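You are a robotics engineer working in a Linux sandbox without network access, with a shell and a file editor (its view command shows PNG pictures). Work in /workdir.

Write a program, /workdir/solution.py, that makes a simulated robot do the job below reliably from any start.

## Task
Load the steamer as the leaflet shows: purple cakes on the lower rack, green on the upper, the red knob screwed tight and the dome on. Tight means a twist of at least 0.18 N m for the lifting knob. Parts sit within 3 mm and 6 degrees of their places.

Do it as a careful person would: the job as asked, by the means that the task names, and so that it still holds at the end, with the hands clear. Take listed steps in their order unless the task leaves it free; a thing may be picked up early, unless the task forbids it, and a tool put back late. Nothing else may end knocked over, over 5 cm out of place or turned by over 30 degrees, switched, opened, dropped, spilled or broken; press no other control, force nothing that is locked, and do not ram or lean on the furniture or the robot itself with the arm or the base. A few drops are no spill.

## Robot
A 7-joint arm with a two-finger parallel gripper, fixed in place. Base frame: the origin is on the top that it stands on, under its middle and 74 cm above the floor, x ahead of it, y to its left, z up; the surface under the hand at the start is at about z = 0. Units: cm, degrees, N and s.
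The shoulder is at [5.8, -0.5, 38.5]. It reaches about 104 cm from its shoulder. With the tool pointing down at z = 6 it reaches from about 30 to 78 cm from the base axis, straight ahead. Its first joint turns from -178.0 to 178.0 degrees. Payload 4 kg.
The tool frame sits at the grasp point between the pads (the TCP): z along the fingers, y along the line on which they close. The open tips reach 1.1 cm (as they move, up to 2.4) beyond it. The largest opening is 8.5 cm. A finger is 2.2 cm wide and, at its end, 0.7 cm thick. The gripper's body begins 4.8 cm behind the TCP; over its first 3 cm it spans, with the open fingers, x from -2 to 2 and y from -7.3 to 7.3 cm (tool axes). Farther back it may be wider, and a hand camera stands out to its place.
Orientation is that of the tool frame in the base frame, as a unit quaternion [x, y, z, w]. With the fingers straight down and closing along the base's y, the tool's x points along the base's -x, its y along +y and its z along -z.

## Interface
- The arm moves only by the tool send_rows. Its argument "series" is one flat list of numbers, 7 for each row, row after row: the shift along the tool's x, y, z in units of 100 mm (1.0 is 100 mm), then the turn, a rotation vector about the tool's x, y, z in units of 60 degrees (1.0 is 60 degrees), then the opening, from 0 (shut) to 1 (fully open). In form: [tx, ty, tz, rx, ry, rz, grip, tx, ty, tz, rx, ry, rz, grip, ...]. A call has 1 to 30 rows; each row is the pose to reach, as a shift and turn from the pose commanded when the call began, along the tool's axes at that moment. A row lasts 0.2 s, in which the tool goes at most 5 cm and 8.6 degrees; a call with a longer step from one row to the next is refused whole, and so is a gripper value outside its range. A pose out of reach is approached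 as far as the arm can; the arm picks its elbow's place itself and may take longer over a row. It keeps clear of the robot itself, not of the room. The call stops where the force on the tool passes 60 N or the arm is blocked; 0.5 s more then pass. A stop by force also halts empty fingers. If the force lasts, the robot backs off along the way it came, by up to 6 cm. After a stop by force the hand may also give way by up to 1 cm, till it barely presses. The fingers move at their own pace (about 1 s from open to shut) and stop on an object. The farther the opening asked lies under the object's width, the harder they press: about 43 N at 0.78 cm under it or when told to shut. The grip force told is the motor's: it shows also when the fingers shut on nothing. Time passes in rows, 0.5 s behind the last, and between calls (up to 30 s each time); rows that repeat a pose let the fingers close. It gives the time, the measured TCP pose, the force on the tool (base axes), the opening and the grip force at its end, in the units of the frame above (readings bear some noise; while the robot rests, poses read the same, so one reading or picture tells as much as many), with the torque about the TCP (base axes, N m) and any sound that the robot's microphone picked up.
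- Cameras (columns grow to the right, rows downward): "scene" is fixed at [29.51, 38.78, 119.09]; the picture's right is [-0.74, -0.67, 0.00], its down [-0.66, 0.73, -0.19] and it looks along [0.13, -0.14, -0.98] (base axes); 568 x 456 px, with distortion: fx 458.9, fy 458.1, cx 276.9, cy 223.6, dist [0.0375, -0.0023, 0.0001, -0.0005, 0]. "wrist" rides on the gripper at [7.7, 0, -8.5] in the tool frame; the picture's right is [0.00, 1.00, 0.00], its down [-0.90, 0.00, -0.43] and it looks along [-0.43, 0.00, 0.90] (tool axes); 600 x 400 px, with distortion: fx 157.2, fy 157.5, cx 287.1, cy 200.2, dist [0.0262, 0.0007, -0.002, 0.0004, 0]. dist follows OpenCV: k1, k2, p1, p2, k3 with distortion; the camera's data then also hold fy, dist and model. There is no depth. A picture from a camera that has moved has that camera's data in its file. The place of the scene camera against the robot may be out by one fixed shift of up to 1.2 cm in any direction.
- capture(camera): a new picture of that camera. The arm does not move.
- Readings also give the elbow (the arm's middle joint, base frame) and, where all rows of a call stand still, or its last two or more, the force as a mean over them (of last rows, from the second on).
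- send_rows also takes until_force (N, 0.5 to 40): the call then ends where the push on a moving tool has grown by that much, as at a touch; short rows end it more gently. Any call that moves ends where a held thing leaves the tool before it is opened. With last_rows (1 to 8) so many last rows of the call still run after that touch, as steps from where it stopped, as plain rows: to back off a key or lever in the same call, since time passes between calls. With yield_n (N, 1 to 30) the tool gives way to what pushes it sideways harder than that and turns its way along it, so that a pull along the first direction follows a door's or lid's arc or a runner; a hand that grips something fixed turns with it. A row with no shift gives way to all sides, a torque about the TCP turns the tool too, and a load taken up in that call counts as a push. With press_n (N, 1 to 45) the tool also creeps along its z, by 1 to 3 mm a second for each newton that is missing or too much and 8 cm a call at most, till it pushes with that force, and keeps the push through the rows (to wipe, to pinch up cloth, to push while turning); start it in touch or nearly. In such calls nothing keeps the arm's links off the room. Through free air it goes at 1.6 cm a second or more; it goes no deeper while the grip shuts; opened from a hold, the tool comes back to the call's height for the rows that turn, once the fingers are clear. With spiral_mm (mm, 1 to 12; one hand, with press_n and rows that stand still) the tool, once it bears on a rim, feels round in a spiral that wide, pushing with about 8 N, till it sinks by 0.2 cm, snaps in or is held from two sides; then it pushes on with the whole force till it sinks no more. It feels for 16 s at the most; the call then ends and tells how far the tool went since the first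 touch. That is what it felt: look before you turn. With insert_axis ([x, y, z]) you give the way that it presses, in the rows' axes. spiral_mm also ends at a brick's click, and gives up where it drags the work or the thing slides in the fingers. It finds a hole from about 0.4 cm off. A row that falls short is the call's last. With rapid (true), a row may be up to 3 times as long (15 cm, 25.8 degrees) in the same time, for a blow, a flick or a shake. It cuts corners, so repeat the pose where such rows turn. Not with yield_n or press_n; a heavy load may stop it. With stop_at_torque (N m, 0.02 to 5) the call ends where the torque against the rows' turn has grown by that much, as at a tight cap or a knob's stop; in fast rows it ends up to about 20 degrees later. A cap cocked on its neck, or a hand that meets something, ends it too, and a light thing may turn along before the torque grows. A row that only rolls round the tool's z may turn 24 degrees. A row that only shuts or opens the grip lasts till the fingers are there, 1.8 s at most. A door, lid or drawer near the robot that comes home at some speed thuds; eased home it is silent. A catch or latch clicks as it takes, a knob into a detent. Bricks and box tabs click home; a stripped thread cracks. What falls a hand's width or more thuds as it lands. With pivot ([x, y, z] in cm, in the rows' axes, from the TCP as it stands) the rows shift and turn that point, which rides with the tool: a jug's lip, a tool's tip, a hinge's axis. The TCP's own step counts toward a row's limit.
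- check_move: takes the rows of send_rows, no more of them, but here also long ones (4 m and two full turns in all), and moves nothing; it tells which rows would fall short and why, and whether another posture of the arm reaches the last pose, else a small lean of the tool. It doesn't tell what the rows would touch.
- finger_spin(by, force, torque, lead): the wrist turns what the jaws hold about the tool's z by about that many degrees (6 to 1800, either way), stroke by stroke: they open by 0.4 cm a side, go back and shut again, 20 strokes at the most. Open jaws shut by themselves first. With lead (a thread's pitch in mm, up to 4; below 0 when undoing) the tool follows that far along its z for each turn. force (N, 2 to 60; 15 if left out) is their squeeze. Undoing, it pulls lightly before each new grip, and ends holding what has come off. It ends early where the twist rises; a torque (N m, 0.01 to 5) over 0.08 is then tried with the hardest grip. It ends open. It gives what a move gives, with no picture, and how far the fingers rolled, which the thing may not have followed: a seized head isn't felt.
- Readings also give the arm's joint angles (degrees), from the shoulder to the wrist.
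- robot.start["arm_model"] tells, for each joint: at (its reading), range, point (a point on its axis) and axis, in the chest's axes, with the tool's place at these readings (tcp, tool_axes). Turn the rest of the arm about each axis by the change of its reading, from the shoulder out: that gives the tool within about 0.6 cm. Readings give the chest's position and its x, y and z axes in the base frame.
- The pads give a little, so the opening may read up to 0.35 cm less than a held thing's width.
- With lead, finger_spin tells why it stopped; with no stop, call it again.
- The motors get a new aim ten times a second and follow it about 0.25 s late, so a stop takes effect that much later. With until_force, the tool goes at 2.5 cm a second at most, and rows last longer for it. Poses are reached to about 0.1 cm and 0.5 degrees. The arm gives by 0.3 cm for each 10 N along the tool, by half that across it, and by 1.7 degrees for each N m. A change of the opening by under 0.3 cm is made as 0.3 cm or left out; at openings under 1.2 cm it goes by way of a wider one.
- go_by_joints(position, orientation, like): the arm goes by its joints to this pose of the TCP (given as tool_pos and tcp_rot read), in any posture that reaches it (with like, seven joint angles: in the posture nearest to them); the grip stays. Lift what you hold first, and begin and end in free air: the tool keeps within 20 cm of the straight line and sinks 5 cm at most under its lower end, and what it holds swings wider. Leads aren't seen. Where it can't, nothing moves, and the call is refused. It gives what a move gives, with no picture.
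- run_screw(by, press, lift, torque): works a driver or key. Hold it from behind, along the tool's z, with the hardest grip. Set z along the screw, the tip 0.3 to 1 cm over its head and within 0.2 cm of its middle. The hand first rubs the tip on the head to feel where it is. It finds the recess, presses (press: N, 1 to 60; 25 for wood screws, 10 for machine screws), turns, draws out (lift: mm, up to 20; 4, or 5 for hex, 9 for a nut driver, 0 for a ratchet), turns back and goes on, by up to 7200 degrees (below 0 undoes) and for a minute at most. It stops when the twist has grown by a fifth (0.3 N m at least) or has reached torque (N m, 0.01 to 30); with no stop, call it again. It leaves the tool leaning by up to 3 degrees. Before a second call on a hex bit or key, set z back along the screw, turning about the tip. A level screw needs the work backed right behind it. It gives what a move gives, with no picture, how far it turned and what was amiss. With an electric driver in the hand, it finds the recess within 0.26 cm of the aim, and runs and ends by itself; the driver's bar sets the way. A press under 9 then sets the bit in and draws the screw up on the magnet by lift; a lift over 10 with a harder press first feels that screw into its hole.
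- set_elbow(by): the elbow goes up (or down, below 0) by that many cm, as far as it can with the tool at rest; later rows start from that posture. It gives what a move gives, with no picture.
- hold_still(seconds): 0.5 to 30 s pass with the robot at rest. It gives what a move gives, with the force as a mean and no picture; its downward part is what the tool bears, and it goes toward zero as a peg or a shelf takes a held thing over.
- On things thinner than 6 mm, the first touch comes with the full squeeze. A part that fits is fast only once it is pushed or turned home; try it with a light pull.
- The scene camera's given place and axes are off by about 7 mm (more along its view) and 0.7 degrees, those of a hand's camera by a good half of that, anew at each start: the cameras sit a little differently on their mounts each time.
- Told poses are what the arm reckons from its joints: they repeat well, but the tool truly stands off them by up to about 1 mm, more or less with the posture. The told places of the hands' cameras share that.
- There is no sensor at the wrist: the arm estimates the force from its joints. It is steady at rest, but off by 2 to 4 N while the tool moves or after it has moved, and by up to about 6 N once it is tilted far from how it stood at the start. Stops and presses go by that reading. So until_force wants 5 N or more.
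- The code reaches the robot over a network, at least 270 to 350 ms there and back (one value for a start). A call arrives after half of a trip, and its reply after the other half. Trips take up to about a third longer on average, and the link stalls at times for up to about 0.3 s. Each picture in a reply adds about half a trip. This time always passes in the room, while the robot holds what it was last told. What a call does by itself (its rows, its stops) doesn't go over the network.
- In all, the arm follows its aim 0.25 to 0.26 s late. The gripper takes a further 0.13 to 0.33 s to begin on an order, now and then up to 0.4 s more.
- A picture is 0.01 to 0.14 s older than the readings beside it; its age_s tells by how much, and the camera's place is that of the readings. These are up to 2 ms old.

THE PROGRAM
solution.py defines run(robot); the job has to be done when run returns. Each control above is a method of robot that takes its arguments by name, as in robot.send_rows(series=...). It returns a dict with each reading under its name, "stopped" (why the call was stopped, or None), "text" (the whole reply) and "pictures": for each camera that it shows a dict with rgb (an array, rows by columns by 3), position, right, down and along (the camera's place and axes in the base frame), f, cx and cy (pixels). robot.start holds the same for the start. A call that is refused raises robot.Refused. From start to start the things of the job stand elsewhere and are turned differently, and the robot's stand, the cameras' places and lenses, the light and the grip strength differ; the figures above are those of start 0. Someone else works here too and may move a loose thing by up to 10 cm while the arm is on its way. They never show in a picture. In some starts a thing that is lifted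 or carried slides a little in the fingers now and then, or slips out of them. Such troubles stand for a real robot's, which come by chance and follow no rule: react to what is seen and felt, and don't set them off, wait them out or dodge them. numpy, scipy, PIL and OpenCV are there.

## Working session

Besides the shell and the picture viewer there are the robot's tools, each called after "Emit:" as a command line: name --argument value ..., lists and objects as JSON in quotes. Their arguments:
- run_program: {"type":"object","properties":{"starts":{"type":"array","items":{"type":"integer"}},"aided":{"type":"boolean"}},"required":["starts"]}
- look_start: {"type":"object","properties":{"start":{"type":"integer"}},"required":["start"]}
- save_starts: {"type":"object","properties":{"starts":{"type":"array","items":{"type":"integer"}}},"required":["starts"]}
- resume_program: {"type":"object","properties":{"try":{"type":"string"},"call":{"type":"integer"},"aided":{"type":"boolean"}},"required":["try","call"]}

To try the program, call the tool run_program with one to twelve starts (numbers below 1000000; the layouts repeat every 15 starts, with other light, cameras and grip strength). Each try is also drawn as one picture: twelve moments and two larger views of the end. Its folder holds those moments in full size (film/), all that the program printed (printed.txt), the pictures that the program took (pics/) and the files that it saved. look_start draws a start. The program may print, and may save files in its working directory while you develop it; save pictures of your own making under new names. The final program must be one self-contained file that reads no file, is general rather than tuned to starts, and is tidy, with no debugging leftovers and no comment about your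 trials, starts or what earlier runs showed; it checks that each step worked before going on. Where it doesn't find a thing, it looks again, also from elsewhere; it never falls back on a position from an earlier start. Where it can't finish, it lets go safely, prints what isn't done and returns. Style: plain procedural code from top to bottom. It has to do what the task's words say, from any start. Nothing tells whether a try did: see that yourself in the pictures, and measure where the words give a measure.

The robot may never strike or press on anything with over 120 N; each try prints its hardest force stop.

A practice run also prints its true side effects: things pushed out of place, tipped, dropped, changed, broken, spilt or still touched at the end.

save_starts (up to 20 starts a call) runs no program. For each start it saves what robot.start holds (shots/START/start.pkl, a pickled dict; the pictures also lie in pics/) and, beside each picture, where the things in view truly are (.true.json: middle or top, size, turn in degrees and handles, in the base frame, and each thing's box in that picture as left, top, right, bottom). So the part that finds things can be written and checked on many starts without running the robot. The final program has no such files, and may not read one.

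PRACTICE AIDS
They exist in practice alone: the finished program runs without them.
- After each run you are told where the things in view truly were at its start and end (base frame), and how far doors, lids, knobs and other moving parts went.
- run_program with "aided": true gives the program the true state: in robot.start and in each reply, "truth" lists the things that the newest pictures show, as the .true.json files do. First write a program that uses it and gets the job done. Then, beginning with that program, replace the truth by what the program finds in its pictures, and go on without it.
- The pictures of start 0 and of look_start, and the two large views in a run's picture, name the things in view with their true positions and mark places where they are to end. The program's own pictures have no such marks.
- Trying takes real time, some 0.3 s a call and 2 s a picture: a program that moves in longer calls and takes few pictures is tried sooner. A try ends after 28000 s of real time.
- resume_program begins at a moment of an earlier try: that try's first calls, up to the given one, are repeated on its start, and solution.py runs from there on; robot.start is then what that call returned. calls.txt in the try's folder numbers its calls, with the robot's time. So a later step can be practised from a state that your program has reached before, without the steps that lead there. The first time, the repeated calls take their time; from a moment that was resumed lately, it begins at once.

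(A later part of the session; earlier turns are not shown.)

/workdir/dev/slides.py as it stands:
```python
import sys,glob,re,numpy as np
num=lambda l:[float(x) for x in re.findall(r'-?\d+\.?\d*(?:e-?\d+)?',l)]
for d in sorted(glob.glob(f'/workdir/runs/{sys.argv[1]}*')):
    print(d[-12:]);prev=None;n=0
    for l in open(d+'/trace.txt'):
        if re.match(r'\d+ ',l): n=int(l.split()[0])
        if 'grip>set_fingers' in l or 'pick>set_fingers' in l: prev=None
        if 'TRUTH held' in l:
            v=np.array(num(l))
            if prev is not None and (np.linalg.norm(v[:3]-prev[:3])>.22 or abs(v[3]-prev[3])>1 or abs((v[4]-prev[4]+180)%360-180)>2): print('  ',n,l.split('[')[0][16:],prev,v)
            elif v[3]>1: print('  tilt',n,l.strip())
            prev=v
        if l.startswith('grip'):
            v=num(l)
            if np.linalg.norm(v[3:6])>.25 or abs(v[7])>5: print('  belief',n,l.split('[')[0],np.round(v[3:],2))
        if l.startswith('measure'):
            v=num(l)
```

Emit:
run_program --starts '[15,16,17,18,19,20,21,22,23,24,25,26]' --aided true

```text
start 15: the program ran to its end; ended at 1139 s after 515 calls; force stops 0; side effects: none; picture: runs/021_start15/film.png
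truly, at the start (base frame, cm): spacer tube middle [44.9, 20.1, 1.6], turned 22.0 degrees; steaming rack middle [60.6, 30.6, 1.2], turned -132.0 degrees; purple cake cup middle [35.0, 24.5, 1.9], turned 173.0 degrees; purple cake cup middle [30.2, 9.6, 1.9], turned -36.0 degrees; purple cake cup middle [82.8, 41.1, 1.9], turned 161.0 degrees; purple cake cup middle [33.2, 0.7, 1.9], turned 55.0 degrees; purple cake cup middle [24.2, -24.3, 1.9], turned 102.0 degrees; spacer tube middle [64.9, 0.6, 1.6], turned 74.0 degrees; steaming rack middle [74.5, 18.2, 1.2], turned -135.0 degrees; green cake cup middle [38.4, 37.6, 1.9], turned 73.0 degrees; green cake cup middle [97.1, 18.4, 1.9], turned 28.0 degrees; green cake cup middle [20.6, 4.3, 1.9], turned -157.0 degrees; green cake cup middle [28.6, -11.7, 1.9], turned -52.0 degrees; green cake cup middle [86.7, 27.6, 1.9], turned 59.0 degrees; glass dome middle [44.5, -20.6, 7.6], turned -130.0 degrees; lifting knob middle [39.5, 17.7, 1.2], turned -143.0 degrees
truly, at the end (base frame, cm): steaming rack middle [52.4, 7.1, 11.2], turned -171.0 degrees; steaming rack middle [52.4, 7.2, 5.8], turned -134.0 degrees; green cake cup middle [57.8, 6.2, 10.7], turned 45.0 degrees; green cake cup middle [53.2, 1.5, 10.7], turned 42.0 degrees; green cake cup middle [47.4, 4.6, 10.7], turned -135.0 degrees; green cake cup middle [54.9, 12.1, 10.7], turned 43.0 degrees; green cake cup middle [48.4, 11.1, 10.7], turned 44.0 degrees; glass dome middle [52.4, 7.1, 11.0], turned -93.0 degrees; steamer pan middle [52.3, 7.1, 6.7], turned -135.0 degrees; leaflet middle [78.3, -6.1, 13.3], turned -135.0 degrees
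Trouble: the spacer does not stand as it should.
The steamer is loaded.

start 16: the program ran to its end; ended at 1156 s after 522 calls; force stops 0; side effects: none; picture: runs/021_start16/film.png
truly, at the start (base frame, cm): spacer tube middle [57.2, -11.4, 1.6], turned -143.0 degrees; steaming rack middle [67.2, -25.3, 1.2], turned 178.0 degrees; purple cake cup middle [30.9, -21.1, 1.9], turned 166.0 degrees; purple cake cup middle [12.7, -23.3, 1.9], turned -98.0 degrees; purple cake cup middle [83.2, -32.7, 1.9], turned -95.0 degrees; purple cake cup middle [49.5, -20.0, 1.9], turned 2.0 degrees; purple cake cup middle [39.8, -9.3, 1.9], turned 44.0 degrees; spacer tube middle [18.3, -21.5, 1.6], turned -174.0 degrees; steaming rack middle [66.0, -44.1, 1.2], turned 179.0 degrees; green cake cup middle [75.8, -7.8, 1.9], turned -163.0 degrees; green cake cup middle [82.6, -52.4, 1.9], turned -115.0 degrees; green cake cup middle [23.7, -18.1, 1.9], turned -179.0 degrees; green cake cup middle [0.4, -32.7, 1.9], turned 0.0 degrees; green cake cup middle [81.6, -44.4, 1.9], turned -91.0 degrees; glass dome middle [14.9, -52.0, 7.6], turned 148.0 degrees; lifting knob middle [46.6, -14.2, 1.2], turned -84.0 degrees
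truly, at the end (base frame, cm): steaming rack middle [42.1, -37.0, 11.2], turned 144.0 degrees; purple cake cup middle [47.3, -38.8, 5.3], turned 180.0 degrees; purple cake cup middle [38.8, -32.5, 5.3], turned 1.0 degrees; purple cake cup middle [45.3, -32.6, 5.3], turned -2.0 degrees; steaming rack middle [42.1, -37.0, 5.8], turned 180.0 degrees; green cake cup middle [45.3, -41.5, 10.7], turned 179.0 degrees; green cake cup middle [36.7, -35.3, 10.7], turned -178.0 degrees; green cake cup middle [42.1, -31.4, 10.7], turned -180.0 degrees; green cake cup middle [47.3, -35.2, 10.7], turned 0.0 degrees; green cake cup middle [38.8, -41.5, 10.7], turned 179.0 degrees; glass dome middle [42.1, -37.1, 11.0], turned -177.0 degrees; lifting knob middle [42.0, -37.0, 13.6], turned 161.0 degrees; steamer pan middle [42.0, -37.0, 6.7], turned 180.0 degrees; leaflet middle [51.0, -64.7, 13.3], turned 180.0 degrees
Trouble: the green cake is not where it was.
The steamer is loaded.

start 17: the program ran to its end; ended at 1229 s after 558 calls; force stops 0; side effects: none; picture: runs/021_start17/film.png
truly, at the start (base frame, cm): spacer tube middle [39.7, 27.4, 1.6], turned -72.0 degrees; steaming rack middle [57.0, 28.7, 1.2], turned -135.0 degrees; purple cake cup middle [23.3, 18.4, 1.9], turned -132.0 degrees; purple cake cup middle [33.8, 18.2, 1.9], turned 56.0 degrees; purple cake cup middle [48.8, 42.0, 1.9], turned 115.0 degrees; purple cake cup middle [22.7, 2.6, 1.9], turned 161.0 degrees; purple cake cup middle [25.7, -15.2, 1.9], turned -127.0 degrees; spacer tube middle [45.3, 20.3, 1.6], turned -17.0 degrees; steaming rack middle [69.7, 14.8, 1.2], turned -131.0 degrees; green cake cup middle [66.9, 39.2, 1.9], turned -137.0 degrees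; green cake cup middle [74.7, 31.5, 1.9], turned 177.0 degrees; green cake cup middle [15.5, -4.9, 1.9], turned -40.0 degrees; green cake cup middle [19.2, -29.8, 1.9], turned 126.0 degrees; green cake cup middle [63.4, 50.5, 1.9], turned 104.0 degrees; glass dome middle [38.6, -22.6, 7.6], turned -132.0 degrees; lifting knob middle [30.7, -5.8, 1.2], turned -67.0 degrees
truly, at the end (base frame, cm): steaming rack middle [48.8, 3.6, 11.2], turned -171.0 degrees; purple cake cup middle [47.9, 9.2, 5.3], turned 46.0 degrees; steaming rack middle [48.8, 3.6, 5.8], turned -135.0 degrees; green cake cup middle [54.3, 2.8, 10.7], turned -135.0 degrees; green cake cup middle [43.7, 1.0, 10.7], turned -137.0 degrees; green cake cup middle [51.3, 8.5, 10.7], turned 43.0 degrees; green cake cup middle [44.8, 7.6, 10.7], turned -134.0 degrees; green cake cup middle [49.6, -1.9, 10.7], turned 45.0 degrees; glass dome middle [48.7, 3.6, 11.0], turned -93.0 degrees; lifting knob middle [48.8, 3.6, 13.6], turned -142.0 degrees; steamer pan middle [48.8, 3.6, 6.7], turned -135.0 degrees; leaflet middle [74.7, -9.6, 13.3], turned -135.0 degrees
The steamer is loaded.

start 18: the program ran to its end; ended at 1253 s after 582 calls; force stops 0; side effects: none; picture: runs/021_start18/film.png
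truly, at the start (base frame, cm): spacer tube middle [24.1, 22.2, 1.6], turned -90.0 degrees; steaming rack middle [64.0, 42.9, 1.2], turned -135.0 degrees; purple cake cup middle [42.1, 29.3, 1.9], turned -172.0 degrees; purple cake cup middle [32.1, 5.2, 1.9], turned -116.0 degrees; purple cake cup middle [73.7, 58.4, 1.9], turned -161.0 degrees; purple cake cup middle [33.1, 18.2, 1.9], turned 169.0 degrees; purple cake cup middle [38.6, 36.3, 1.9], turned 139.0 degrees; spacer tube middle [51.7, 38.6, 1.6], turned -55.0 degrees; steaming rack middle [77.6, 29.3, 1.2], turned -138.0 degrees; green cake cup middle [55.3, 53.6, 1.9], turned -118.0 degrees; green cake cup middle [90.0, 40.7, 1.9], turned -143.0 degrees; green cake cup middle [25.2, -12.5, 1.9], turned 130.0 degrees; green cake cup middle [29.9, -3.9, 1.9], turned -2.0 degrees; green cake cup middle [82.1, 46.6, 1.9], turned -120.0 degrees; glass dome middle [44.8, -12.7, 7.6], turned 134.0 degrees; lifting knob middle [39.9, 8.2, 1.2], turned 160.0 degrees
truly, at the end (base frame, cm): steaming rack middle [55.9, 17.7, 11.2], turned -170.0 degrees; purple cake cup middle [54.9, 23.2, 5.3], turned -135.0 degrees; purple cake cup middle [50.3, 18.5, 5.3], turned -133.0 degrees; steaming rack middle [55.9, 17.7, 5.8], turned -134.0 degrees; green cake cup middle [50.9, 15.1, 10.7], turned -134.0 degrees; green cake cup middle [51.7, 21.6, 10.7], turned -136.0 degrees; green cake cup middle [56.8, 12.2, 10.7], turned -137.0 degrees; green cake cup middle [58.3, 22.6, 10.7], turned 45.0 degrees; green cake cup middle [61.4, 16.9, 10.7], turned -133.0 degrees; glass dome middle [55.8, 17.7, 11.0], turned 171.0 degrees; lifting knob middle [55.9, 17.7, 13.6], turned 79.0 degrees; steamer pan middle [55.9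, 17.7, 6.7], turned -135.0 degrees; leaflet middle [83.1, 5.3, 13.3], turned -136.0 degrees
Trouble: the cake does not stay as it is turned.
The steamer is loaded.

start 19: the program ran to its end; ended at 1201 s after 520 calls; force stops 0; side effects: none; picture: runs/021_start19/film.png
truly, at the start (base frame, cm): spacer tube middle [33.2, 0.5, 1.6], turned 58.0 degrees; steaming rack middle [50.8, 14.6, 1.2], turned -135.0 degrees; purple cake cup middle [17.3, 5.2, 1.9], turned -54.0 degrees; purple cake cup middle [27.0, -24.7, 1.9], turned 53.0 degrees; purple cake cup middle [52.8, 35.8, 1.9], turned 59.0 degrees; purple cake cup middle [30.3, 5.7, 1.9], turned 35.0 degrees; spacer tube middle [63.7, 24.6, 1.6], turned -163.0 degrees; steaming rack middle [63.2, 0.7, 1.2], turned -137.0 degrees; green cake cup middle [73.6, 24.1, 1.9], turned -118.0 degrees; green cake cup middle [79.0, 7.6, 1.9], turned -171.0 degrees; green cake cup middle [16.7, -31.1, 1.9], turned -45.0 degrees; green cake cup middle [1.6, -27.1, 1.9], turned -107.0 degrees; green cake cup middle [68.7, 14.0, 1.9], turned 37.0 degrees; glass dome middle [33.5, -42.2, 7.6], turned 127.0 degrees; lifting knob middle [24.2, 16.0, 1.2], turned 153.0 degrees; leaflet middle [67.7, -23.8, 13.3], turned -135.0 degrees
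truly, at the end (base frame, cm): steaming rack middle [41.8, -10.5, 11.2], turned -171.0 degrees; steaming rack middle [41.7, -10.5, 5.8], turned -135.0 degrees; green cake cup middle [42.6, -16.2, 10.7], turned -134.0 degrees; green cake cup middle [47.2, -11.5, 10.7], turned -136.0 degrees; green cake cup middle [44.3, -5.6, 10.7], turned 49.0 degrees; green cake cup middle [37.7, -6.7, 10.7], turned 46.0 degrees; green cake cup middle [36.8, -13.1, 10.7], turned 44.0 degrees; glass dome middle [41.7, -10.6, 11.0], turned 168.0 degrees; steamer pan middle [41.6, -10.5, 6.7], turned -135.0 degrees; leaflet middle [67.7, -23.8, 13.3], turned -135.0 degrees
The steamer is loaded.

start 20: the program ran to its end; ended at 1054 s after 467 calls; force stops 0; side effects: none; picture: runs/021_start20/film.png
truly, at the start (base frame, cm): spacer tube middle [33.4, 17.5, 1.6], turned 35.0 degrees; steaming rack middle [49.7, 36.8, 1.2], turned 107.0 degrees; purple cake cup middle [25.1, 1.9, 1.9], turned -159.0 degrees; purple cake cup middle [39.1, -10.0, 1.9], turned -85.0 degrees; purple cake cup middle [78.6, 36.2, 1.9], turned -43.0 degrees; purple cake cup middle [34.5, -2.2, 1.9], turned 18.0 degrees; purple cake cup middle [46.5, 17.5, 1.9], turned -148.0 degrees; spacer tube middle [41.5, 22.0, 1.6], turned -114.0 degrees; steaming rack middle [76.9, 16.2, 1.2], turned -132.0 degrees; green cake cup middle [62.9, 21.0, 1.9], turned 135.0 degrees; green cake cup middle [67.9, 40.6, 1.9], turned 129.0 degrees; green cake cup middle [39.7, 13.5, 1.9], turned -38.0 degrees; green cake cup middle [23.3, -25.1, 1.9], turned 136.0 degrees; green cake cup middle [102.7, 14.6, 1.9], turned -73.0 degrees; glass dome middle [47.0, -29.1, 7.6], turned -1.0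 degrees; lifting knob middle [35.3, 7.9, 1.2], turned -58.0 degrees
truly, at the end (base frame, cm): steaming rack middle [55.8, 3.4, 11.2], turned 45.0 degrees; purple cake cup middle [55.0, 9.0, 5.3], turned -134.0 degrees; steaming rack middle [56.0, 3.6, 5.8], turned -136.0 degrees; green cake cup middle [58.4, 8.4, 10.7], turned 45.0 degrees; green cake cup middle [61.4, 2.5, 10.7], turned 44.0 degrees; green cake cup middle [50.8, 1.0, 10.7], turned -133.0 degrees; green cake cup middle [52.0, 7.5, 10.7], turned -135.0 degrees; green cake cup middle [56.7, -2.1, 10.7], turned -135.0 degrees; glass dome middle [56.0, 3.5, 11.0], turned 39.0 degrees; steamer pan middle [55.9, 3.5, 6.7], turned -135.0 degrees; leaflet middle [81.6, -10.2, 13.3], turned -135.0 degrees
The steamer is loaded.

start 21: the program ran to its end; ended at 1583 s after 712 calls; force stops 0; side effects: none; picture: runs/021_start21/film.png
truly, at the start (base frame, cm): spacer tube middle [39.7, -21.3, 1.6], turned -52.0 degrees; steaming rack middle [57.6, -25.2, 1.2], turned 177.0 degrees; purple cake cup middle [3.1, -26.0, 1.9], turned 85.0 degrees; purple cake cup middle [18.0, -22.0, 1.9], turned 115.0 degrees; purple cake cup middle [69.7, -41.5, 1.9], turned 158.0 degrees; purple cake cup middle [26.5, -12.1, 1.9], turned -111.0 degrees; purple cake cup middle [9.7, -30.3, 1.9], turned -2.0 degrees; spacer tube middle [33.0, -17.1, 1.6], turned -126.0 degrees; steaming rack middle [55.6, -44.8, 1.2], turned 180.0 degrees; green cake cup middle [49.9, -10.0, 1.9], turned 30.0 degrees; green cake cup middle [69.8, -49.5, 1.9], turned 21.0 degrees; green cake cup middle [-4.1, -24.8, 1.9], turned 12.0 degrees; green cake cup middle [10.0, -37.5, 1.9], turned 119.0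 degrees; green cake cup middle [64.8, -11.4, 1.9], turned 10.0 degrees; glass dome middle [-1.0, -54.0, 7.6], turned -1.0 degrees; lifting knob middle [16.2, -48.4, 1.2], turned -88.0 degrees
truly, at the end (base frame, cm): steaming rack middle [31.7, -37.3, 11.2], turned 141.0 degrees; purple cake cup middle [28.6, -32.6, 5.3], turned 178.0 degrees; purple cake cup middle [37.0, -39.2, 5.3], turned 178.0 degrees; purple cake cup middle [35.1, -32.9, 5.3], turned 177.0 degrees; steaming rack middle [31.7, -37.3, 5.9], turned 178.0 degrees; green cake cup middle [28.1, -41.7, 10.7], turned -1.0 degrees; green cake cup middle [26.4, -35.3, 10.7], turned -1.0 degrees; green cake cup middle [37.1, -35.7, 10.7], turned -2.0 degrees; green cake cup middle [31.9, -31.7, 10.7], turned 179.0 degrees; green cake cup middle [34.7, -42.0, 10.7], turned -3.0 degrees; glass dome middle [-1.0, -54.0, 7.6], turned -1.0 degrees; lifting knob middle [20.0, -48.2, 1.2], turned 168.0 degrees; steamer pan middle [31.6, -37.2, 6.7], turned 177.0 degrees; leaflet middle [41.0, -64.7, 13.3], turned 180.0 degrees
Trouble: the knob does not find the thread.
Trouble: the pan cannot be measured.
Trouble: the pan cannot be measured.
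Trouble: the pan cannot be measured.
Trouble: the pan cannot be measured.
Trouble: the pan cannot be measured.
Stopped: a step failed again and again. Not done: red knob, dome.

start 22: the program ran to its end; ended at 1173 s after 534 calls; force stops 0; side effects: none; picture: runs/021_start22/film.png
truly, at the start (base frame, cm): spacer tube middle [39.5, 13.4, 1.6], turned 124.0 degrees; steaming rack middle [53.6, 27.0, 1.2], turned -146.0 degrees; purple cake cup middle [18.7, -1.0, 1.9], turned -108.0 degrees; purple cake cup middle [26.8, -19.9, 1.9], turned -91.0 degrees; purple cake cup middle [71.2, 31.8, 1.9], turned 102.0 degrees; purple cake cup middle [26.3, 11.2, 1.9], turned 138.0 degrees; purple cake cup middle [38.2, -18.8, 1.9], turned 35.0 degrees; spacer tube middle [31.6, 2.0, 1.6], turned 176.0 degrees; steaming rack middle [69.8, 7.7, 1.2], turned -133.0 degrees; green cake cup middle [50.8, 47.0, 1.9], turned -60.0 degrees; green cake cup middle [85.3, 11.7, 1.9], turned 118.0 degrees; green cake cup middle [31.0, -11.4, 1.9], turned -75.0 degrees; green cake cup middle [78.1, 23.4, 1.9], turned 153.0 degrees; glass dome middle [44.8, -34.3, 7.6], turned -135.0 degrees; lifting knob middle [37.1, 8.6, 1.2], turned 166.0 degrees; steamer pan middle [48.8, -3.5, 6.7], turned -135.0 degrees
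truly, at the end (base frame, cm): steaming rack middle [48.9, -3.5, 11.2], turned -170.0 degrees; purple cake cup middle [43.4, -2.8, 5.3], turned -135.0 degrees; purple cake cup middle [47.8, 1.9, 5.3], turned 47.0 degrees; steaming rack middle [48.9, -3.5, 5.8], turned -134.0 degrees; green cake cup middle [54.4, -4.4, 10.7], turned -133.0 degrees; green cake cup middle [49.9, -9.0, 10.7], turned 45.0 degrees; green cake cup middle [44.8, 0.4, 10.7], turned -136.0 degrees; green cake cup middle [43.8, -6.1, 10.7], turned 45.0 degrees; green cake cup middle [51.3, 1.5, 10.7], turned 45.0 degrees; glass dome middle [48.8, -3.5, 11.0], turned -99.0 degrees; lifting knob middle [48.8, -3.5, 13.6], turned 58.0 degrees; steamer pan middle [48.8, -3.5, 6.7], turned -135.0 degrees; leaflet middle [75.7, -15.9, 13.3], turned -135.0 degrees
Trouble: the fingers did not get hold of the spacer.
The steamer is loaded.

start 23: the program ran to its end; ended at 1162 s after 489 calls; force stops 0; side effects: none; picture: runs/021_start23/film.png
truly, at the start (base frame, cm): spacer tube middle [21.8, -33.8, 1.6], turned -168.0 degrees; steaming rack middle [22.5, 7.6, 1.2], turned -2.0 degrees; purple cake cup middle [20.2, -40.9, 1.9], turned 157.0 degrees; purple cake cup middle [42.8, -61.8, 1.9], turned -4.0 degrees; purple cake cup middle [59.9, 23.1, 1.9], turned -158.0 degrees; purple cake cup middle [19.0, -13.3, 1.9], turned -133.0 degrees; purple cake cup middle [37.4, -45.9, 1.9], turned 158.0 degrees; spacer tube middle [50.6, -9.8, 1.6], turned -67.0 degrees; steaming rack middle [44.8, 5.6, 1.2], turned -90.0 degrees; green cake cup middle [21.5, 23.8, 1.9], turned -5.0 degrees; green cake cup middle [51.0, 22.6, 1.9], turned -41.0 degrees; green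 cake cup middle [20.1, -50.9, 1.9], turned 7.0 degrees; green cake cup middle [27.1, -52.8, 1.9], turned 3.0 degrees; green cake cup middle [32.0, 22.1, 1.9], turned -137.0 degrees; glass dome middle [53.9, -42.4, 7.6], turned -90.0 degrees; lifting knob middle [33.3, -37.3, 1.2], turned 63.0 degrees
truly, at the end (base frame, cm): steaming rack middle [37.0, -18.0, 11.2], turned -55.0 degrees; purple cake cup middle [32.6, -14.6, 5.3], turned 89.0 degrees; purple cake cup middle [38.9, -12.8, 5.3], turned -91.0 degrees; steaming rack middle [37.1, -18.0, 5.8], turned -164.0 degrees; green cake cup middle [41.4, -21.4, 10.7], turned -91.0 degrees; green cake cup middle [31.4, -17.9, 10.7], turned -89.0 degrees; green cake cup middle [35.2, -23.3, 10.7], turned 87.0 degrees; green cake cup middle [35.4, -12.6, 10.7], turned 89.0 degrees; green cake cup middle [41.6, -14.8, 10.7], turned 89.0 degrees; glass dome middle [37.0, -18.1, 11.0], turned -79.0 degrees; lifting knob middle [37.0, -18.0, 13.6], turned -5.0 degrees; steamer pan middle [37.0, -18.0, 6.7], turned -90.0 degrees; leaflet middle [64.9, -7.1, 13.3], turned -91.0 degrees
Trouble: the dome does not stand as it should.
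The steamer is loaded.

start 24: the program ran to its end; ended at 1035 s after 474 calls; force stops 0; side effects: none; picture: runs/021_start24/film.png
truly, at the start (base frame, cm): spacer tube middle [44.1, 29.1, 1.6], turned 20.0 degrees; steaming rack middle [63.6, 29.4, 1.2], turned -135.0 degrees; purple cake cup middle [41.5, -6.9, 1.9], turned -143.0 degrees; purple cake cup middle [31.8, -1.7, 1.9], turned -72.0 degrees; purple cake cup middle [51.0, 21.7, 1.9], turned 76.0 degrees; purple cake cup middle [40.4, 9.3, 1.9], turned 155.0 degrees; purple cake cup middle [39.5, 18.6, 1.9], turned 55.0 degrees; spacer tube middle [23.7, 12.2, 1.6], turned -23.0 degrees; steaming rack middle [77.6, 15.6, 1.2], turned -137.0 degrees; green cake cup middle [59.7, 49.0, 1.9], turned -2.0 degrees; green cake cup middle [74.8, 38.3, 1.9], turned -130.0 degrees; green cake cup middle [25.5, -8.8, 1.9], turned -9.0 degrees; green cake cup middle [21.0, -20.5, 1.9], turned -90.0 degrees; green cake cup middle [87.7, 26.3, 1.9], turned 80.0 degrees; glass dome middle [46.1, -29.8, 7.6], turned -52.0 degrees; lifting knob middle [46.3, 15.4, 1.2], turned -77.0 degrees
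truly, at the end (base frame, cm): steaming rack middle [55.9, 3.6, 11.2], turned -171.0 degrees; purple cake cup middle [50.3, 4.5, 5.3], turned -135.0 degrees; steaming rack middle [55.9, 3.5, 5.8], turned 152.0 degrees; green cake cup middle [56.7, -2.1, 10.7], turned 44.0 degrees; green cake cup middle [61.4, 2.5, 10.7], turned -135.0 degrees; green cake cup middle [58.4, 8.5, 10.7], turned 44.0 degrees; green cake cup middle [51.8, 7.5, 10.7], turned 44.0 degrees; green cake cup middle [50.8, 1.0, 10.7], turned 45.0 degrees; glass dome middle [55.9, 3.6, 11.0], turned -10.0 degrees; lifting knob middle [55.9, 3.5, 13.6], turned -164.0 degrees; steamer pan middle [55.9, 3.5, 6.7], turned -135.0 degrees; leaflet middle [81.8, -9.6, 13.3], turned -135.0 degrees
The steamer is loaded.

start 25: the program ran to its end; ended at 1186 s after 520 calls; force stops 0; side effects: none; picture: runs/021_start25/film.png
truly, at the start (base frame, cm): spacer tube middle [47.6, -17.9, 1.6], turned 54.0 degrees; steaming rack middle [60.3, -12.9, 1.2], turned 177.0 degrees; purple cake cup middle [19.6, -23.2, 1.9], turned 164.0 degrees; purple cake cup middle [28.3, -20.6, 1.9], turned -27.0 degrees; purple cake cup middle [80.0, -27.6, 1.9], turned -175.0 degrees; purple cake cup middle [36.2, -14.7, 1.9], turned -85.0 degrees; purple cake cup middle [20.8, -34.5, 1.9], turned 35.0 degrees; spacer tube middle [78.9, -15.5, 1.6], turned -90.0 degrees; steaming rack middle [66.8, -41.4, 1.2], turned 175.0 degrees; green cake cup middle [74.9, -2.8, 1.9], turned -38.0 degrees; green cake cup middle [81.9, -37.1, 1.9], turned 128.0 degrees; green cake cup middle [11.9, -25.5, 1.9], turned -89.0 degrees; green cake cup middle [3.0, -23.4, 1.9], turned -142.0 degrees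; green cake cup middle [84.7, -14.6, 1.9], turned 167.0 degrees; glass dome middle [12.5, -53.8, 7.6], turned -129.0 degrees; lifting knob middle [4.1, -31.3, 1.2], turned 8.0 degrees
truly, at the end (base frame, cm): steaming rack middle [42.1, -37.0, 11.2], turned 144.0 degrees; purple cake cup middle [38.7, -32.5, 5.3], turned -179.0 degrees; purple cake cup middle [45.3, -32.4, 5.3], turned 0.0 degrees; steaming rack middle [42.0, -37.1, 5.8], turned 36.0 degrees; green cake cup middle [36.6, -35.2, 10.7], turned 0.0 degrees; green cake cup middle [38.6, -41.4, 10.7], turned 0.0 degrees; green cake cup middle [41.9, -31.3, 10.7], turned -1.0 degrees; green cake cup middle [47.3, -35.2, 10.7], turned 2.0 degrees; green cake cup middle [45.3, -41.5, 10.7], turned -179.0 degrees; glass dome middle [42.1, -36.9, 11.0], turned -92.0 degrees; lifting knob middle [42.0, -37.0, 13.6], turned -32.0 degrees; steamer pan middle [42.0, -37.0, 6.7], turned 180.0 degrees; leaflet middle [53.8, -64.7, 13.3], turned 179.0 degrees
The steamer is loaded.

start 26: the program ran to its end; ended at 1041 s after 466 calls; force stops 0; side effects: none; picture: runs/021_start26/film.png
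truly, at the start (base frame, cm): spacer tube middle [32.4, 14.4, 1.6], turned -87.0 degrees; steaming rack middle [57.0, 21.7, 1.2], turned -135.0 degrees; purple cake cup middle [25.0, 1.3, 1.9], turned 130.0 degrees; purple cake cup middle [30.3, -26.5, 1.9], turned 123.0 degrees; purple cake cup middle [65.9, 44.5, 1.9], turned -97.0 degrees; purple cake cup middle [24.7, -21.0, 1.9], turned -85.0 degrees; purple cake cup middle [35.4, -18.8, 1.9], turned 68.0 degrees; spacer tube middle [37.5, 23.7, 1.6], turned -136.0 degrees; steaming rack middle [71.0, 7.7, 1.2], turned -135.0 degrees; green cake cup middle [44.0, 41.8, 1.9], turned 63.0 degrees; green cake cup middle [71.3, 27.5, 1.9], turned 116.0 degrees; green cake cup middle [13.6, -24.5, 1.9], turned -116.0 degrees; green cake cup middle [20.2, -33.8, 1.9], turned 46.0 degrees; green cake cup middle [95.1, 5.4, 1.9], turned -171.0 degrees; glass dome middle [43.3, -33.9, 7.6], turned -132.0 degrees; lifting knob middle [47.8, 29.8, 1.2], turned -55.0 degrees
truly, at the end (base frame, cm): steaming rack middle [48.8, -3.5, 11.2], turned -172.0 degrees; purple cake cup middle [43.2, -2.6, 5.3], turned 44.0 degrees; purple cake cup middle [48.0, 2.0, 5.3], turned 46.0 degrees; steaming rack middle [48.8, -3.5, 5.8], turned -136.0 degrees; green cake cup middle [44.9, 0.5, 10.7], turned 43.0 degrees; green cake cup middle [51.4, 1.4, 10.7], turned 43.0 degrees; green cake cup middle [43.8, -6.0, 10.7], turned -135.0 degrees; green cake cup middle [54.3, -4.5, 10.7], turned 44.0 degrees; green cake cup middle [49.6, -9.1, 10.7], turned -137.0 degrees; glass dome middle [43.3, -33.9, 7.6], turned -132.0 degrees; lifting knob middle [48.8, -3.5, 13.6], turned -180.0 degrees; steamer pan middle [48.8, -3.5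, 6.7], turned -135.0 degrees
Trouble: a move was cut short.
Trouble: a move was cut short.
Trouble: a move was cut short.
Trouble: a move was cut short.
Trouble: a move was cut short.
Trouble: a move was cut short.
Stopped: a step failed again and again. Not done: red knob, dome.
```

```bash
cd /workdir; python3 dev/sum.py 021 | cut -c1-420; python3 dev/slides.py 021
```

```text
== 021_start15 ['34']
 dark [0.93 0.78] knob [13.15] [[0.04, 0.03, -0.1, 0.95]] dome [3.29] [[0.21, -0.03, 0.06, 0.36, 0.57]]
 seated n 10 max xy 0.14 yaw 3.0 minq 0.67; inspect max off 0.10 minq 0.54 yaw 1.1; measure n 26 minq 0.24; grip max 0.24 minq 0.67 spirals 0 pan 1 calib 1 setdown 4 true_rack 0
   TROUBLE the spacer does not stand as it should
   dome0 z11.0 d0.1 | gree1 z10.7 d0.0 y0 | gree3 z10.7 d0.1 y-2 | gree5 z10.7 d0.1 y-1 | gree7 z10.7 d0.1 y0 | gree9 z10.7 d0.1 y-3 | knob0 z13.6 d0.0 | purp0 z5.3 d0.1 y-2 | purp2 z5.3 d0.0 y-1 | purp4 z5.3 d0.1 y0 | purp6 z5.3 d0.0 y0 | purp8 z5.3 d0.0 y0 | tube0 z3.1 d0.0 | tube0 z8.5 d0.0 | rack0 z5.8 d0.1 y1 | rack0 z11.2 d0.1 y0
== 021_start16 ['30']
 dark [0.81 0.83] knob [13.1] [[-0.04, -0.03, -0.13, 0.95]] dome [3.27] [[0.16, -0.18, 0.05, 0.11, 0.54]]
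 seated n 10 max xy 0.12 yaw 1.9 minq 0.66; inspect max off 0.10 minq 0.53 yaw 1.0; measure n 22 minq 0.72; grip max 0.22 minq 0.67 spirals 1 pan 1 calib 1 setdown 6 true_rack 0
   TROUBLE the green cake is not where it was
   dome0 z11.0 d0.2 | gree1 z10.7 d0.1 y-1 | gree3 z10.7 d0.1 y0 | gree5 z10.7 d0.1 y0 | gree7 z10.7 d0.1 y2 | gree9 z10.7 d0.1 y-1 | knob0 z13.6 d0.0 | purp0 z5.3 d0.2 y1 | purp2 z5.3 d0.0 y0 | purp4 z5.3 d0.1 y-2 | purp6 z5.3 d0.1 y1 | purp8 z5.3 d0.1 y-2 | tube0 z3.1 d0.0 | tube0 z8.5 d0.0 | rack0 z5.8 d0.1 y0 | rack0 z11.2 d0.1 y0
== 021_start17 ['31']
 dark [0.96 0.88] knob [13.16] [[0.11, 0.04, -0.1, 0.96]] dome [3.31] [[0.06, -0.05, 0.07, 0.22, 0.45]]
 seated n 12 max xy 0.17 yaw 5.2 minq 0.68; inspect max off 0.14 minq 0.46 yaw 2.1; measure n 21 minq 0.60; grip max 0.27 minq 0.59 spirals 2 pan 1 calib 1 setdown 4 true_rack 1
   dome0 z11.0 d0.1 | gree1 z10.7 d0.1 y-0 | gree3 z10.7 d0.1 y-2 | gree5 z10.7 d0.1 y1 | gree7 z10.7 d0.1 y-2 | gree9 z10.7 d0.1 y-0 | knob0 z13.6 d0.1 | purp0 z5.3 d0.1 y-0 | purp2 z5.3 d0.1 y-2 | purp4 z5.3 d0.1 y1 | purp6 z5.3 d0.1 y-0 | purp8 z5.3 d0.1 y-0 | tube0 z3.1 d0.1 | tube0 z8.5 d0.1 | rack0 z5.8 d0.1 y-0 | rack0 z11.2 d0.1 y-0
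== 021_start18 ['32']
 dark [0.99 0.92] knob [13.16] [[0.03, 0.02, -0.05, 0.96]] dome [3.44] [[0.01, -0.04, 0.03, 0.15, 0.56]]
 seated n 13 max xy 0.20 yaw 6.3 minq 0.74; inspect max off 0.15 minq 0.57 yaw 2.7; measure n 22 minq 0.75; grip max 0.28 minq 0.68 spirals 0 pan 1 calib 1 setdown 6 true_rack 2
   TROUBLE the cake does not stay as it is turned
   dome0 z11.0 d0.1 | gree1 z10.7 d0.0 y1 | gree3 z10.7 d0.1 y-1 | gree5 z10.7 d0.2 y-2 | gree7 z10.7 d0.0 y0 | gree9 z10.7 d0.0 y-3 | knob0 z13.6 d0.0 | purp0 z5.3 d0.0 y-2 | purp2 z5.3 d0.1 y-2 | purp4 z5.3 d0.0 y-1 | purp6 z5.3 d0.0 y1 | purp8 z5.3 d0.0 y0 | tube0 z3.1 d0.1 | tube0 z8.5 d0.1 | rack0 z5.8 d0.0 y0 | rack0 z11.2 d0.0 y0
== 021_start19 ['31']
 dark [1.   0.81] knob [13.13] [[-0.13, 0.05, -0.1, 0.96]] dome [3.35] [[0.04, -0.04, 0.04, 0.22, 0.57]]
 seated n 10 max xy 0.14 yaw 3.4 minq 0.66; inspect max off 0.21 minq 0.45 yaw 2.4; measure n 21 minq 0.63; grip max 0.17 minq 0.72 spirals 3 pan 1 calib 1 setdown 5 true_rack 1
   dome0 z11.0 d0.1 | gree1 z10.7 d0.1 y-1 | gree3 z10.7 d0.2 y4 | gree5 z10.7 d0.2 y1 | gree7 z10.7 d0.2 y-1 | gree9 z10.7 d0.2 y1 | knob0 z13.6 d0.0 | purp0 z5.3 d0.2 y0 | purp2 z5.3 d0.1 y0 | purp4 z5.3 d0.2 y0 | purp6 z5.3 d0.2 y-1 | purp8 z5.3 d0.1 y2 | tube0 z3.1 d0.1 | tube0 z8.5 d0.0 | rack0 z5.8 d0.1 y0 | rack0 z11.2 d0.2 y0
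== 021_start20 ['26']
 dark [0.99 0.84] knob [13.14] [[-0.0, -0.02, -0.09, 0.96]] dome [3.34] [[0.2, -0.04, -0.02, 0.23, 0.58]]
 seated n 10 max xy 0.17 yaw 2.5 minq 0.68; inspect max off 0.14 minq 0.56 yaw 1.2; measure n 20 minq 0.74; grip max 0.24 minq 0.69 spirals 1 pan 1 calib 1 setdown 4 true_rack 0
   dome0 z11.0 d0.1 | gree1 z10.7 d0.1 y-1 | gree3 z10.7 d0.0 y0 | gree5 z10.7 d0.1 y0 | gree7 z10.7 d0.1 y2 | gree9 z10.7 d0.0 y0 | knob0 z13.6 d0.1 | purp0 z5.3 d0.0 y0 | purp2 z5.3 d0.0 y0 | purp4 z5.3 d0.0 y1 | purp6 z5.3 d0.1 y-1 | purp8 z5.3 d0.1 y1 | tube0 z3.1 d0.1 | tube0 z8.5 d0.1 | rack0 z5.8 d0.2 y-1 | rack0 z11.2 d0.1 y0
== 021_start21 ['34']
 dark [0.78 0.77] knob [13.51] [] dome [] []
 seated n 10 max xy 0.17 yaw 2.0 minq 0.60; inspect max off 0.47 minq 0.05 yaw 5.8; measure n 23 minq 0.64; grip max 0.28 minq 0.52 spirals 3 pan 16 calib 1 setdown 9 true_rack 0
   TROUBLE the knob does not find the thread
   TROUBLE the pan cannot be measured
   TROUBLE the pan cannot be measured
   TROUBLE the pan cannot be measured
   TROUBLE the pan cannot be measured
   TROUBLE the pan cannot be measured
   gree0 z10.7 d1.8 y-85 | gree3 z10.7 d1.5 y-84 | gree5 z10.7 d1.3 y-84 | gree8 z10.7 d0.9 y-86 | purp2 z5.3 d2.2 y-86 | purp4 z5.3 d0.9 y-85 | purp7 z5.3 d2.2 y-83 | purp9 z5.3 d0.5 y-85 | tube0 z3.2 d2.1 | tube0 z8.5 d2.1 | rack0 z5.9 d2.1 y-13 | rack0 z11.2 d2.1 y-14
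== 021_start22 ['35']
 dark [0.9  0.73] knob [13.09] [[0.07, 0.01, -0.14, 0.95]] dome [3.33] [[0.09, 0.03, 0.05, 0.16, 0.54]]
 seated n 11 max xy 0.16 yaw 4.1 minq 0.61; inspect max off 0.23 minq 0.49 yaw 1.7; measure n 22 minq 0.65; grip max 0.35 minq 0.66 spirals 1 pan 1 calib 1 setdown 5 true_rack 0
   TROUBLE the fingers did not get hold of the spacer
   dome0 z11.0 d0.0 | gree1 z10.7 d0.1 y2 | gree3 z10.7 d0.0 y0 | gree5 z10.7 d0.1 y-1 | gree7 z10.7 d0.1 y0 | gree9 z10.7 d0.2 y0 | knob0 z13.6 d0.0 | purp0 z5.3 d0.1 y3 | purp2 z5.3 d0.1 y1 | purp4 z5.3 d0.2 y2 | purp6 z5.3 d0.2 y0 | purp8 z5.3 d0.3 y1 | tube0 z3.1 d0.0 | tube0 z8.5 d0.0 | rack0 z5.8 d0.1 y1 | rack0 z11.2 d0.1 y1
== 021_start23 ['37']
 dark [0.98 0.96] knob [13.08] [[0.0, 0.01, -0.11, 0.96]] dome [3.34] [[0.1, -0.11, 0.06, 0.14, 0.47]]
 seated n 10 max xy 0.17 yaw 2.3 minq 0.65; inspect max off 0.23 minq 0.50 yaw 1.6; measure n 23 minq 0.18; grip max 0.31 minq 0.68 spirals 3 pan 1 calib 1 setdown 2 true_rack 0
  F 10 252 persist>load_spacer>slide_on_rod>feel_for_hole 2 {'press_n': 6, 's
   TROUBLE the dome does not stand as it should
   dome0 z11.0 d0.1 | gree1 z10.7 d0.0 y-0 | gree3 z10.7 d0.1 y-0 | gree5 z10.7 d0.1 y2 | gree7 z10.7 d0.0 y-2 | gree9 z10.7 d0.1 y-0 | knob0 z13.6 d0.0 | purp0 z5.3 d0.1 y1 | purp2 z5.3 d0.1 y-0 | purp4 z5.3 d0.1 y-0 | purp6 z5.3 d0.1 y-0 | purp8 z5.3 d0.2 y-0 | tube0 z3.1 d0.0 | tube0 z8.5 d0.1 | rack0 z5.8 d0.1 y-1 | rack0 z11.2 d0.0 y-0
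== 021_start24 ['26']
 dark [0.81 0.68] knob [13.08] [[0.01, -0.02, -0.1, 0.96]] dome [3.29] [[0.09, 0.01, 0.01, 0.17, 0.53]]
 seated n 10 max xy 0.16 yaw 2.1 minq 0.66; inspect max off 0.08 minq 0.48 yaw 0.8; measure n 22 minq 0.67; grip max 0.23 minq 0.65 spirals 0 pan 1 calib 1 setdown 5 true_rack 0
   dome0 z11.0 d0.1 | gree1 z10.7 d0.2 y0 | gree3 z10.7 d0.0 y-1 | gree5 z10.7 d0.1 y-1 | gree7 z10.7 d0.0 y0 | gree9 z10.7 d0.1 y-1 | knob0 z13.6 d0.1 | purp0 z5.3 d0.1 y-1 | purp2 z5.3 d0.1 y0 | purp4 z5.3 d0.1 y0 | purp6 z5.3 d0.1 y0 | purp8 z5.3 d0.1 y-2 | tube0 z3.1 d0.1 | tube0 z8.5 d0.1 | rack0 z5.8 d0.1 y-1 | rack0 z11.2 d0.1 y0
== 021_start25 ['27']
 dark [0.99 0.84] knob [13.1] [[0.03, -0.04, -0.05, 0.96]] dome [3.36] [[0.16, -0.01, -0.01, 0.32, 0.53]]
 seated n 11 max xy 0.12 yaw 3.6 minq 0.64; inspect max off 0.08 minq 0.60 yaw 1.7; measure n 23 minq 0.74; grip max 0.57 minq 0.68 spirals 1 pan 1 calib 1 setdown 6 true_rack 1
   dome0 z11.0 d0.1 | gree1 z10.7 d0.1 y0 | gree3 z10.7 d0.1 y1 | gree5 z10.7 d0.1 y-2 | gree7 z10.7 d0.1 y-1 | gree9 z10.7 d0.2 y-1 | knob0 z13.6 d0.1 | purp0 z5.3 d0.1 y0 | purp2 z5.3 d0.2 y-2 | purp4 z5.3 d0.1 y-1 | purp6 z5.3 d0.1 y0 | purp8 z5.3 d0.1 y-2 | tube0 z3.1 d0.1 | tube0 z8.5 d0.1 | rack0 z5.8 d0.2 y-1 | rack0 z11.2 d0.1 y-1
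== 021_start26 ['28']
 dark [0.96 0.94] knob [13.1] [] dome [] []
 seated n 10 max xy 0.12 yaw 2.3 minq 0.77; inspect max off 0.18 minq 0.64 yaw 0.7; measure n 18 minq 0.75; grip max 0.14 minq 0.69 spirals 0 pan 1 calib 1 setdown 3 true_rack 0
   TROUBLE a move was cut short
   TROUBLE a move was cut short
   TROUBLE a move was cut short
   TROUBLE a move was cut short
   TROUBLE a move was cut short
   TROUBLE a move was cut short
   gree1 z10.7 d0.1 y-0 | gree3 z10.7 d0.2 y-1 | gree5 z10.7 d0.1 y-1 | gree7 z10.7 d0.1 y1 | gree9 z10.7 d0.1 y-1 | knob0 z13.6 d0.1 | purp0 z5.3 d0.1 y-0 | purp2 z5.3 d0.1 y1 | purp4 z5.3 d0.1 y2 | purp6 z5.3 d0.1 y-0 | purp8 z5.3 d0.1 y2 | tube0 z3.1 d0.1 | tube0 z8.5 d0.1 | rack0 z5.8 d0.1 y-0 | rack0 z11.2 d0.1 y-0
/021_start15
  belief 133 grip rack  [ 0.02  0.03  0.03  0.41 -9.02  0.89]
/021_start16
/021_start17
  belief 143 grip purple cake  [-0.22  0.04  0.16  0.87  1.22  0.59]
  tilt 194 TRUTH held purple cake cup [ 0.03 -0.06  1.85] tilt 3 yaw -174
  belief 194 grip purple cake  [-0.08  0.01  0.26  1.33  2.33  0.82]
  belief 300 grip rack  [-0.04  0.01  0.03  0.3   6.82  0.83]
  tilt 365 TRUTH held green cake cup [-0.06 -0.01  1.91] tilt 4 yaw 5
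  belief 365 grip green cake  [-0.12  0.    0.23  2.21  5.92  0.81]
  tilt 378 TRUTH held steaming rack [ 0.13 -0.02  2.21] tilt 2 yaw 170
  tilt 380 TRUTH held steaming rack [ 0.14 -0.01  2.21] tilt 2 yaw 171
/021_start18
   111 steaming rack  [ 1.50e-01 -4.00e-02  2.22e+00  1.00e+00 -1.67e+02] [ 1.70e-01 -1.00e-01  2.28e+00  3.00e+00 -1.58e+02]
  belief 111 grip rack  [ 0.   -0.02 -0.02  2.32  8.72  0.74]
  tilt 113 TRUTH held steaming rack [ 0.11 -0.    2.28] tilt 2 yaw -159
  belief 213 grip purple cake  [-0.27 -0.01  0.06  3.08 -1.01  0.85]
  tilt 327 TRUTH held green cake cup [ 0.14 -0.02  1.94] tilt 4 yaw -20
  tilt 341 TRUTH held green cake cup [-0.01 -0.06  1.94] tilt 4 yaw -19
  belief 341 grip green cake  [-0.04  0.    0.24  2.84  5.66  0.81]
  tilt 353 TRUTH held steaming rack [ 0.19 -0.03  2.25] tilt 2 yaw 170
  tilt 355 TRUTH held steaming rack [ 0.09 -0.07  2.25] tilt 2 yaw 170
  tilt 367 TRUTH held green cake cup [-0.09 -0.02  2.  ] tilt 3 yaw 21
  tilt 404 TRUTH held steaming rack [0.02 0.05 2.2 ] tilt 2 yaw 170
  tilt 406 TRUTH held steaming rack [0.02 0.05 2.2 ] tilt 2 yaw 170
/021_start19
/021_start20
/021_start21
  belief 122 grip purple cake  [-0.23 -0.03  0.13  0.26  0.62  0.76]
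  belief 142 grip purple cake  [-0.24 -0.05  0.14  0.64 -1.94  0.82]
  belief 198 grip purple cake  [-0.21  0.03  0.15  0.91 -0.23  0.83]
  belief 390 grip green cake  [ 0.04  0.01  0.04  0.98 -6.18  0.7 ]
   470 lifting knob  [-7.00e-02 -9.00e-02  2.39e+00  0.00e+00 -8.10e+01] [-8.00e-02 -5.00e-02  2.88e+00  0.00e+00 -7.90e+01]
  belief 474 grip knob  [ 0.11 -0.02  0.23  0.11  0.    0.52]
   495 lifting knob  [-1.20e-01  2.00e-02  2.32e+00  1.00e+00  6.10e+01] [-1.20e-01  2.00e-02  2.45e+00  0.00e+00  5.70e+01]
   585 lifting knob  [-3.00e-02 -5.00e-02  2.41e+00  0.00e+00 -1.62e+02] [ 3.00e-02 -2.00e-02  2.85e+00  0.00e+00 -1.68e+02]
   669 lifting knob  [-6.00e-02 -4.00e-02  2.51e+00  1.00e+00  1.11e+02] [-1.30e-01  8.00e-02  2.42e+00  0.00e+00  1.04e+02]
   698 lifting knob  [-7.00e-02  4.00e-02  2.48e+00  0.00e+00  1.04e+02] [-1.10e-01 -3.00e-02  2.90e+00  0.00e+00  1.02e+02]
/021_start22
  tilt 277 TRUTH held purple cake cup [ 0.16 -0.03  1.91] tilt 3 yaw -93
  belief 277 grip purple cake  [ 0.12 -0.01  0.33  2.32  0.96  0.82]
/021_start23
  belief 143 grip purple cake  [-0.21  0.   -0.23  4.92 -0.52  0.73]
  belief 371 grip green cake  [-0.04 -0.01 -0.08  0.65  6.43  0.78]
/021_start24
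/021_start25
  belief 101 grip rack  [ 0.01 -0.02 -0.04  0.57 -6.5   0.98]
  belief 114 grip rack  [-0.02 -0.02  0.02  0.42  8.88  0.91]
   118 steaming rack  [1.00e-02 1.10e-01 2.26e+00 0.00e+00 1.12e+02] [6.00e-02 1.40e-01 2.96e+00 0.00e+00 1.12e+02]
  belief 120 grip rack  [-0.05  0.03  0.57  0.47  0.17  0.87]
  belief 405 grip green cake  [-0.15 -0.02 -0.38  2.09  3.18  0.83]
/021_start26
```

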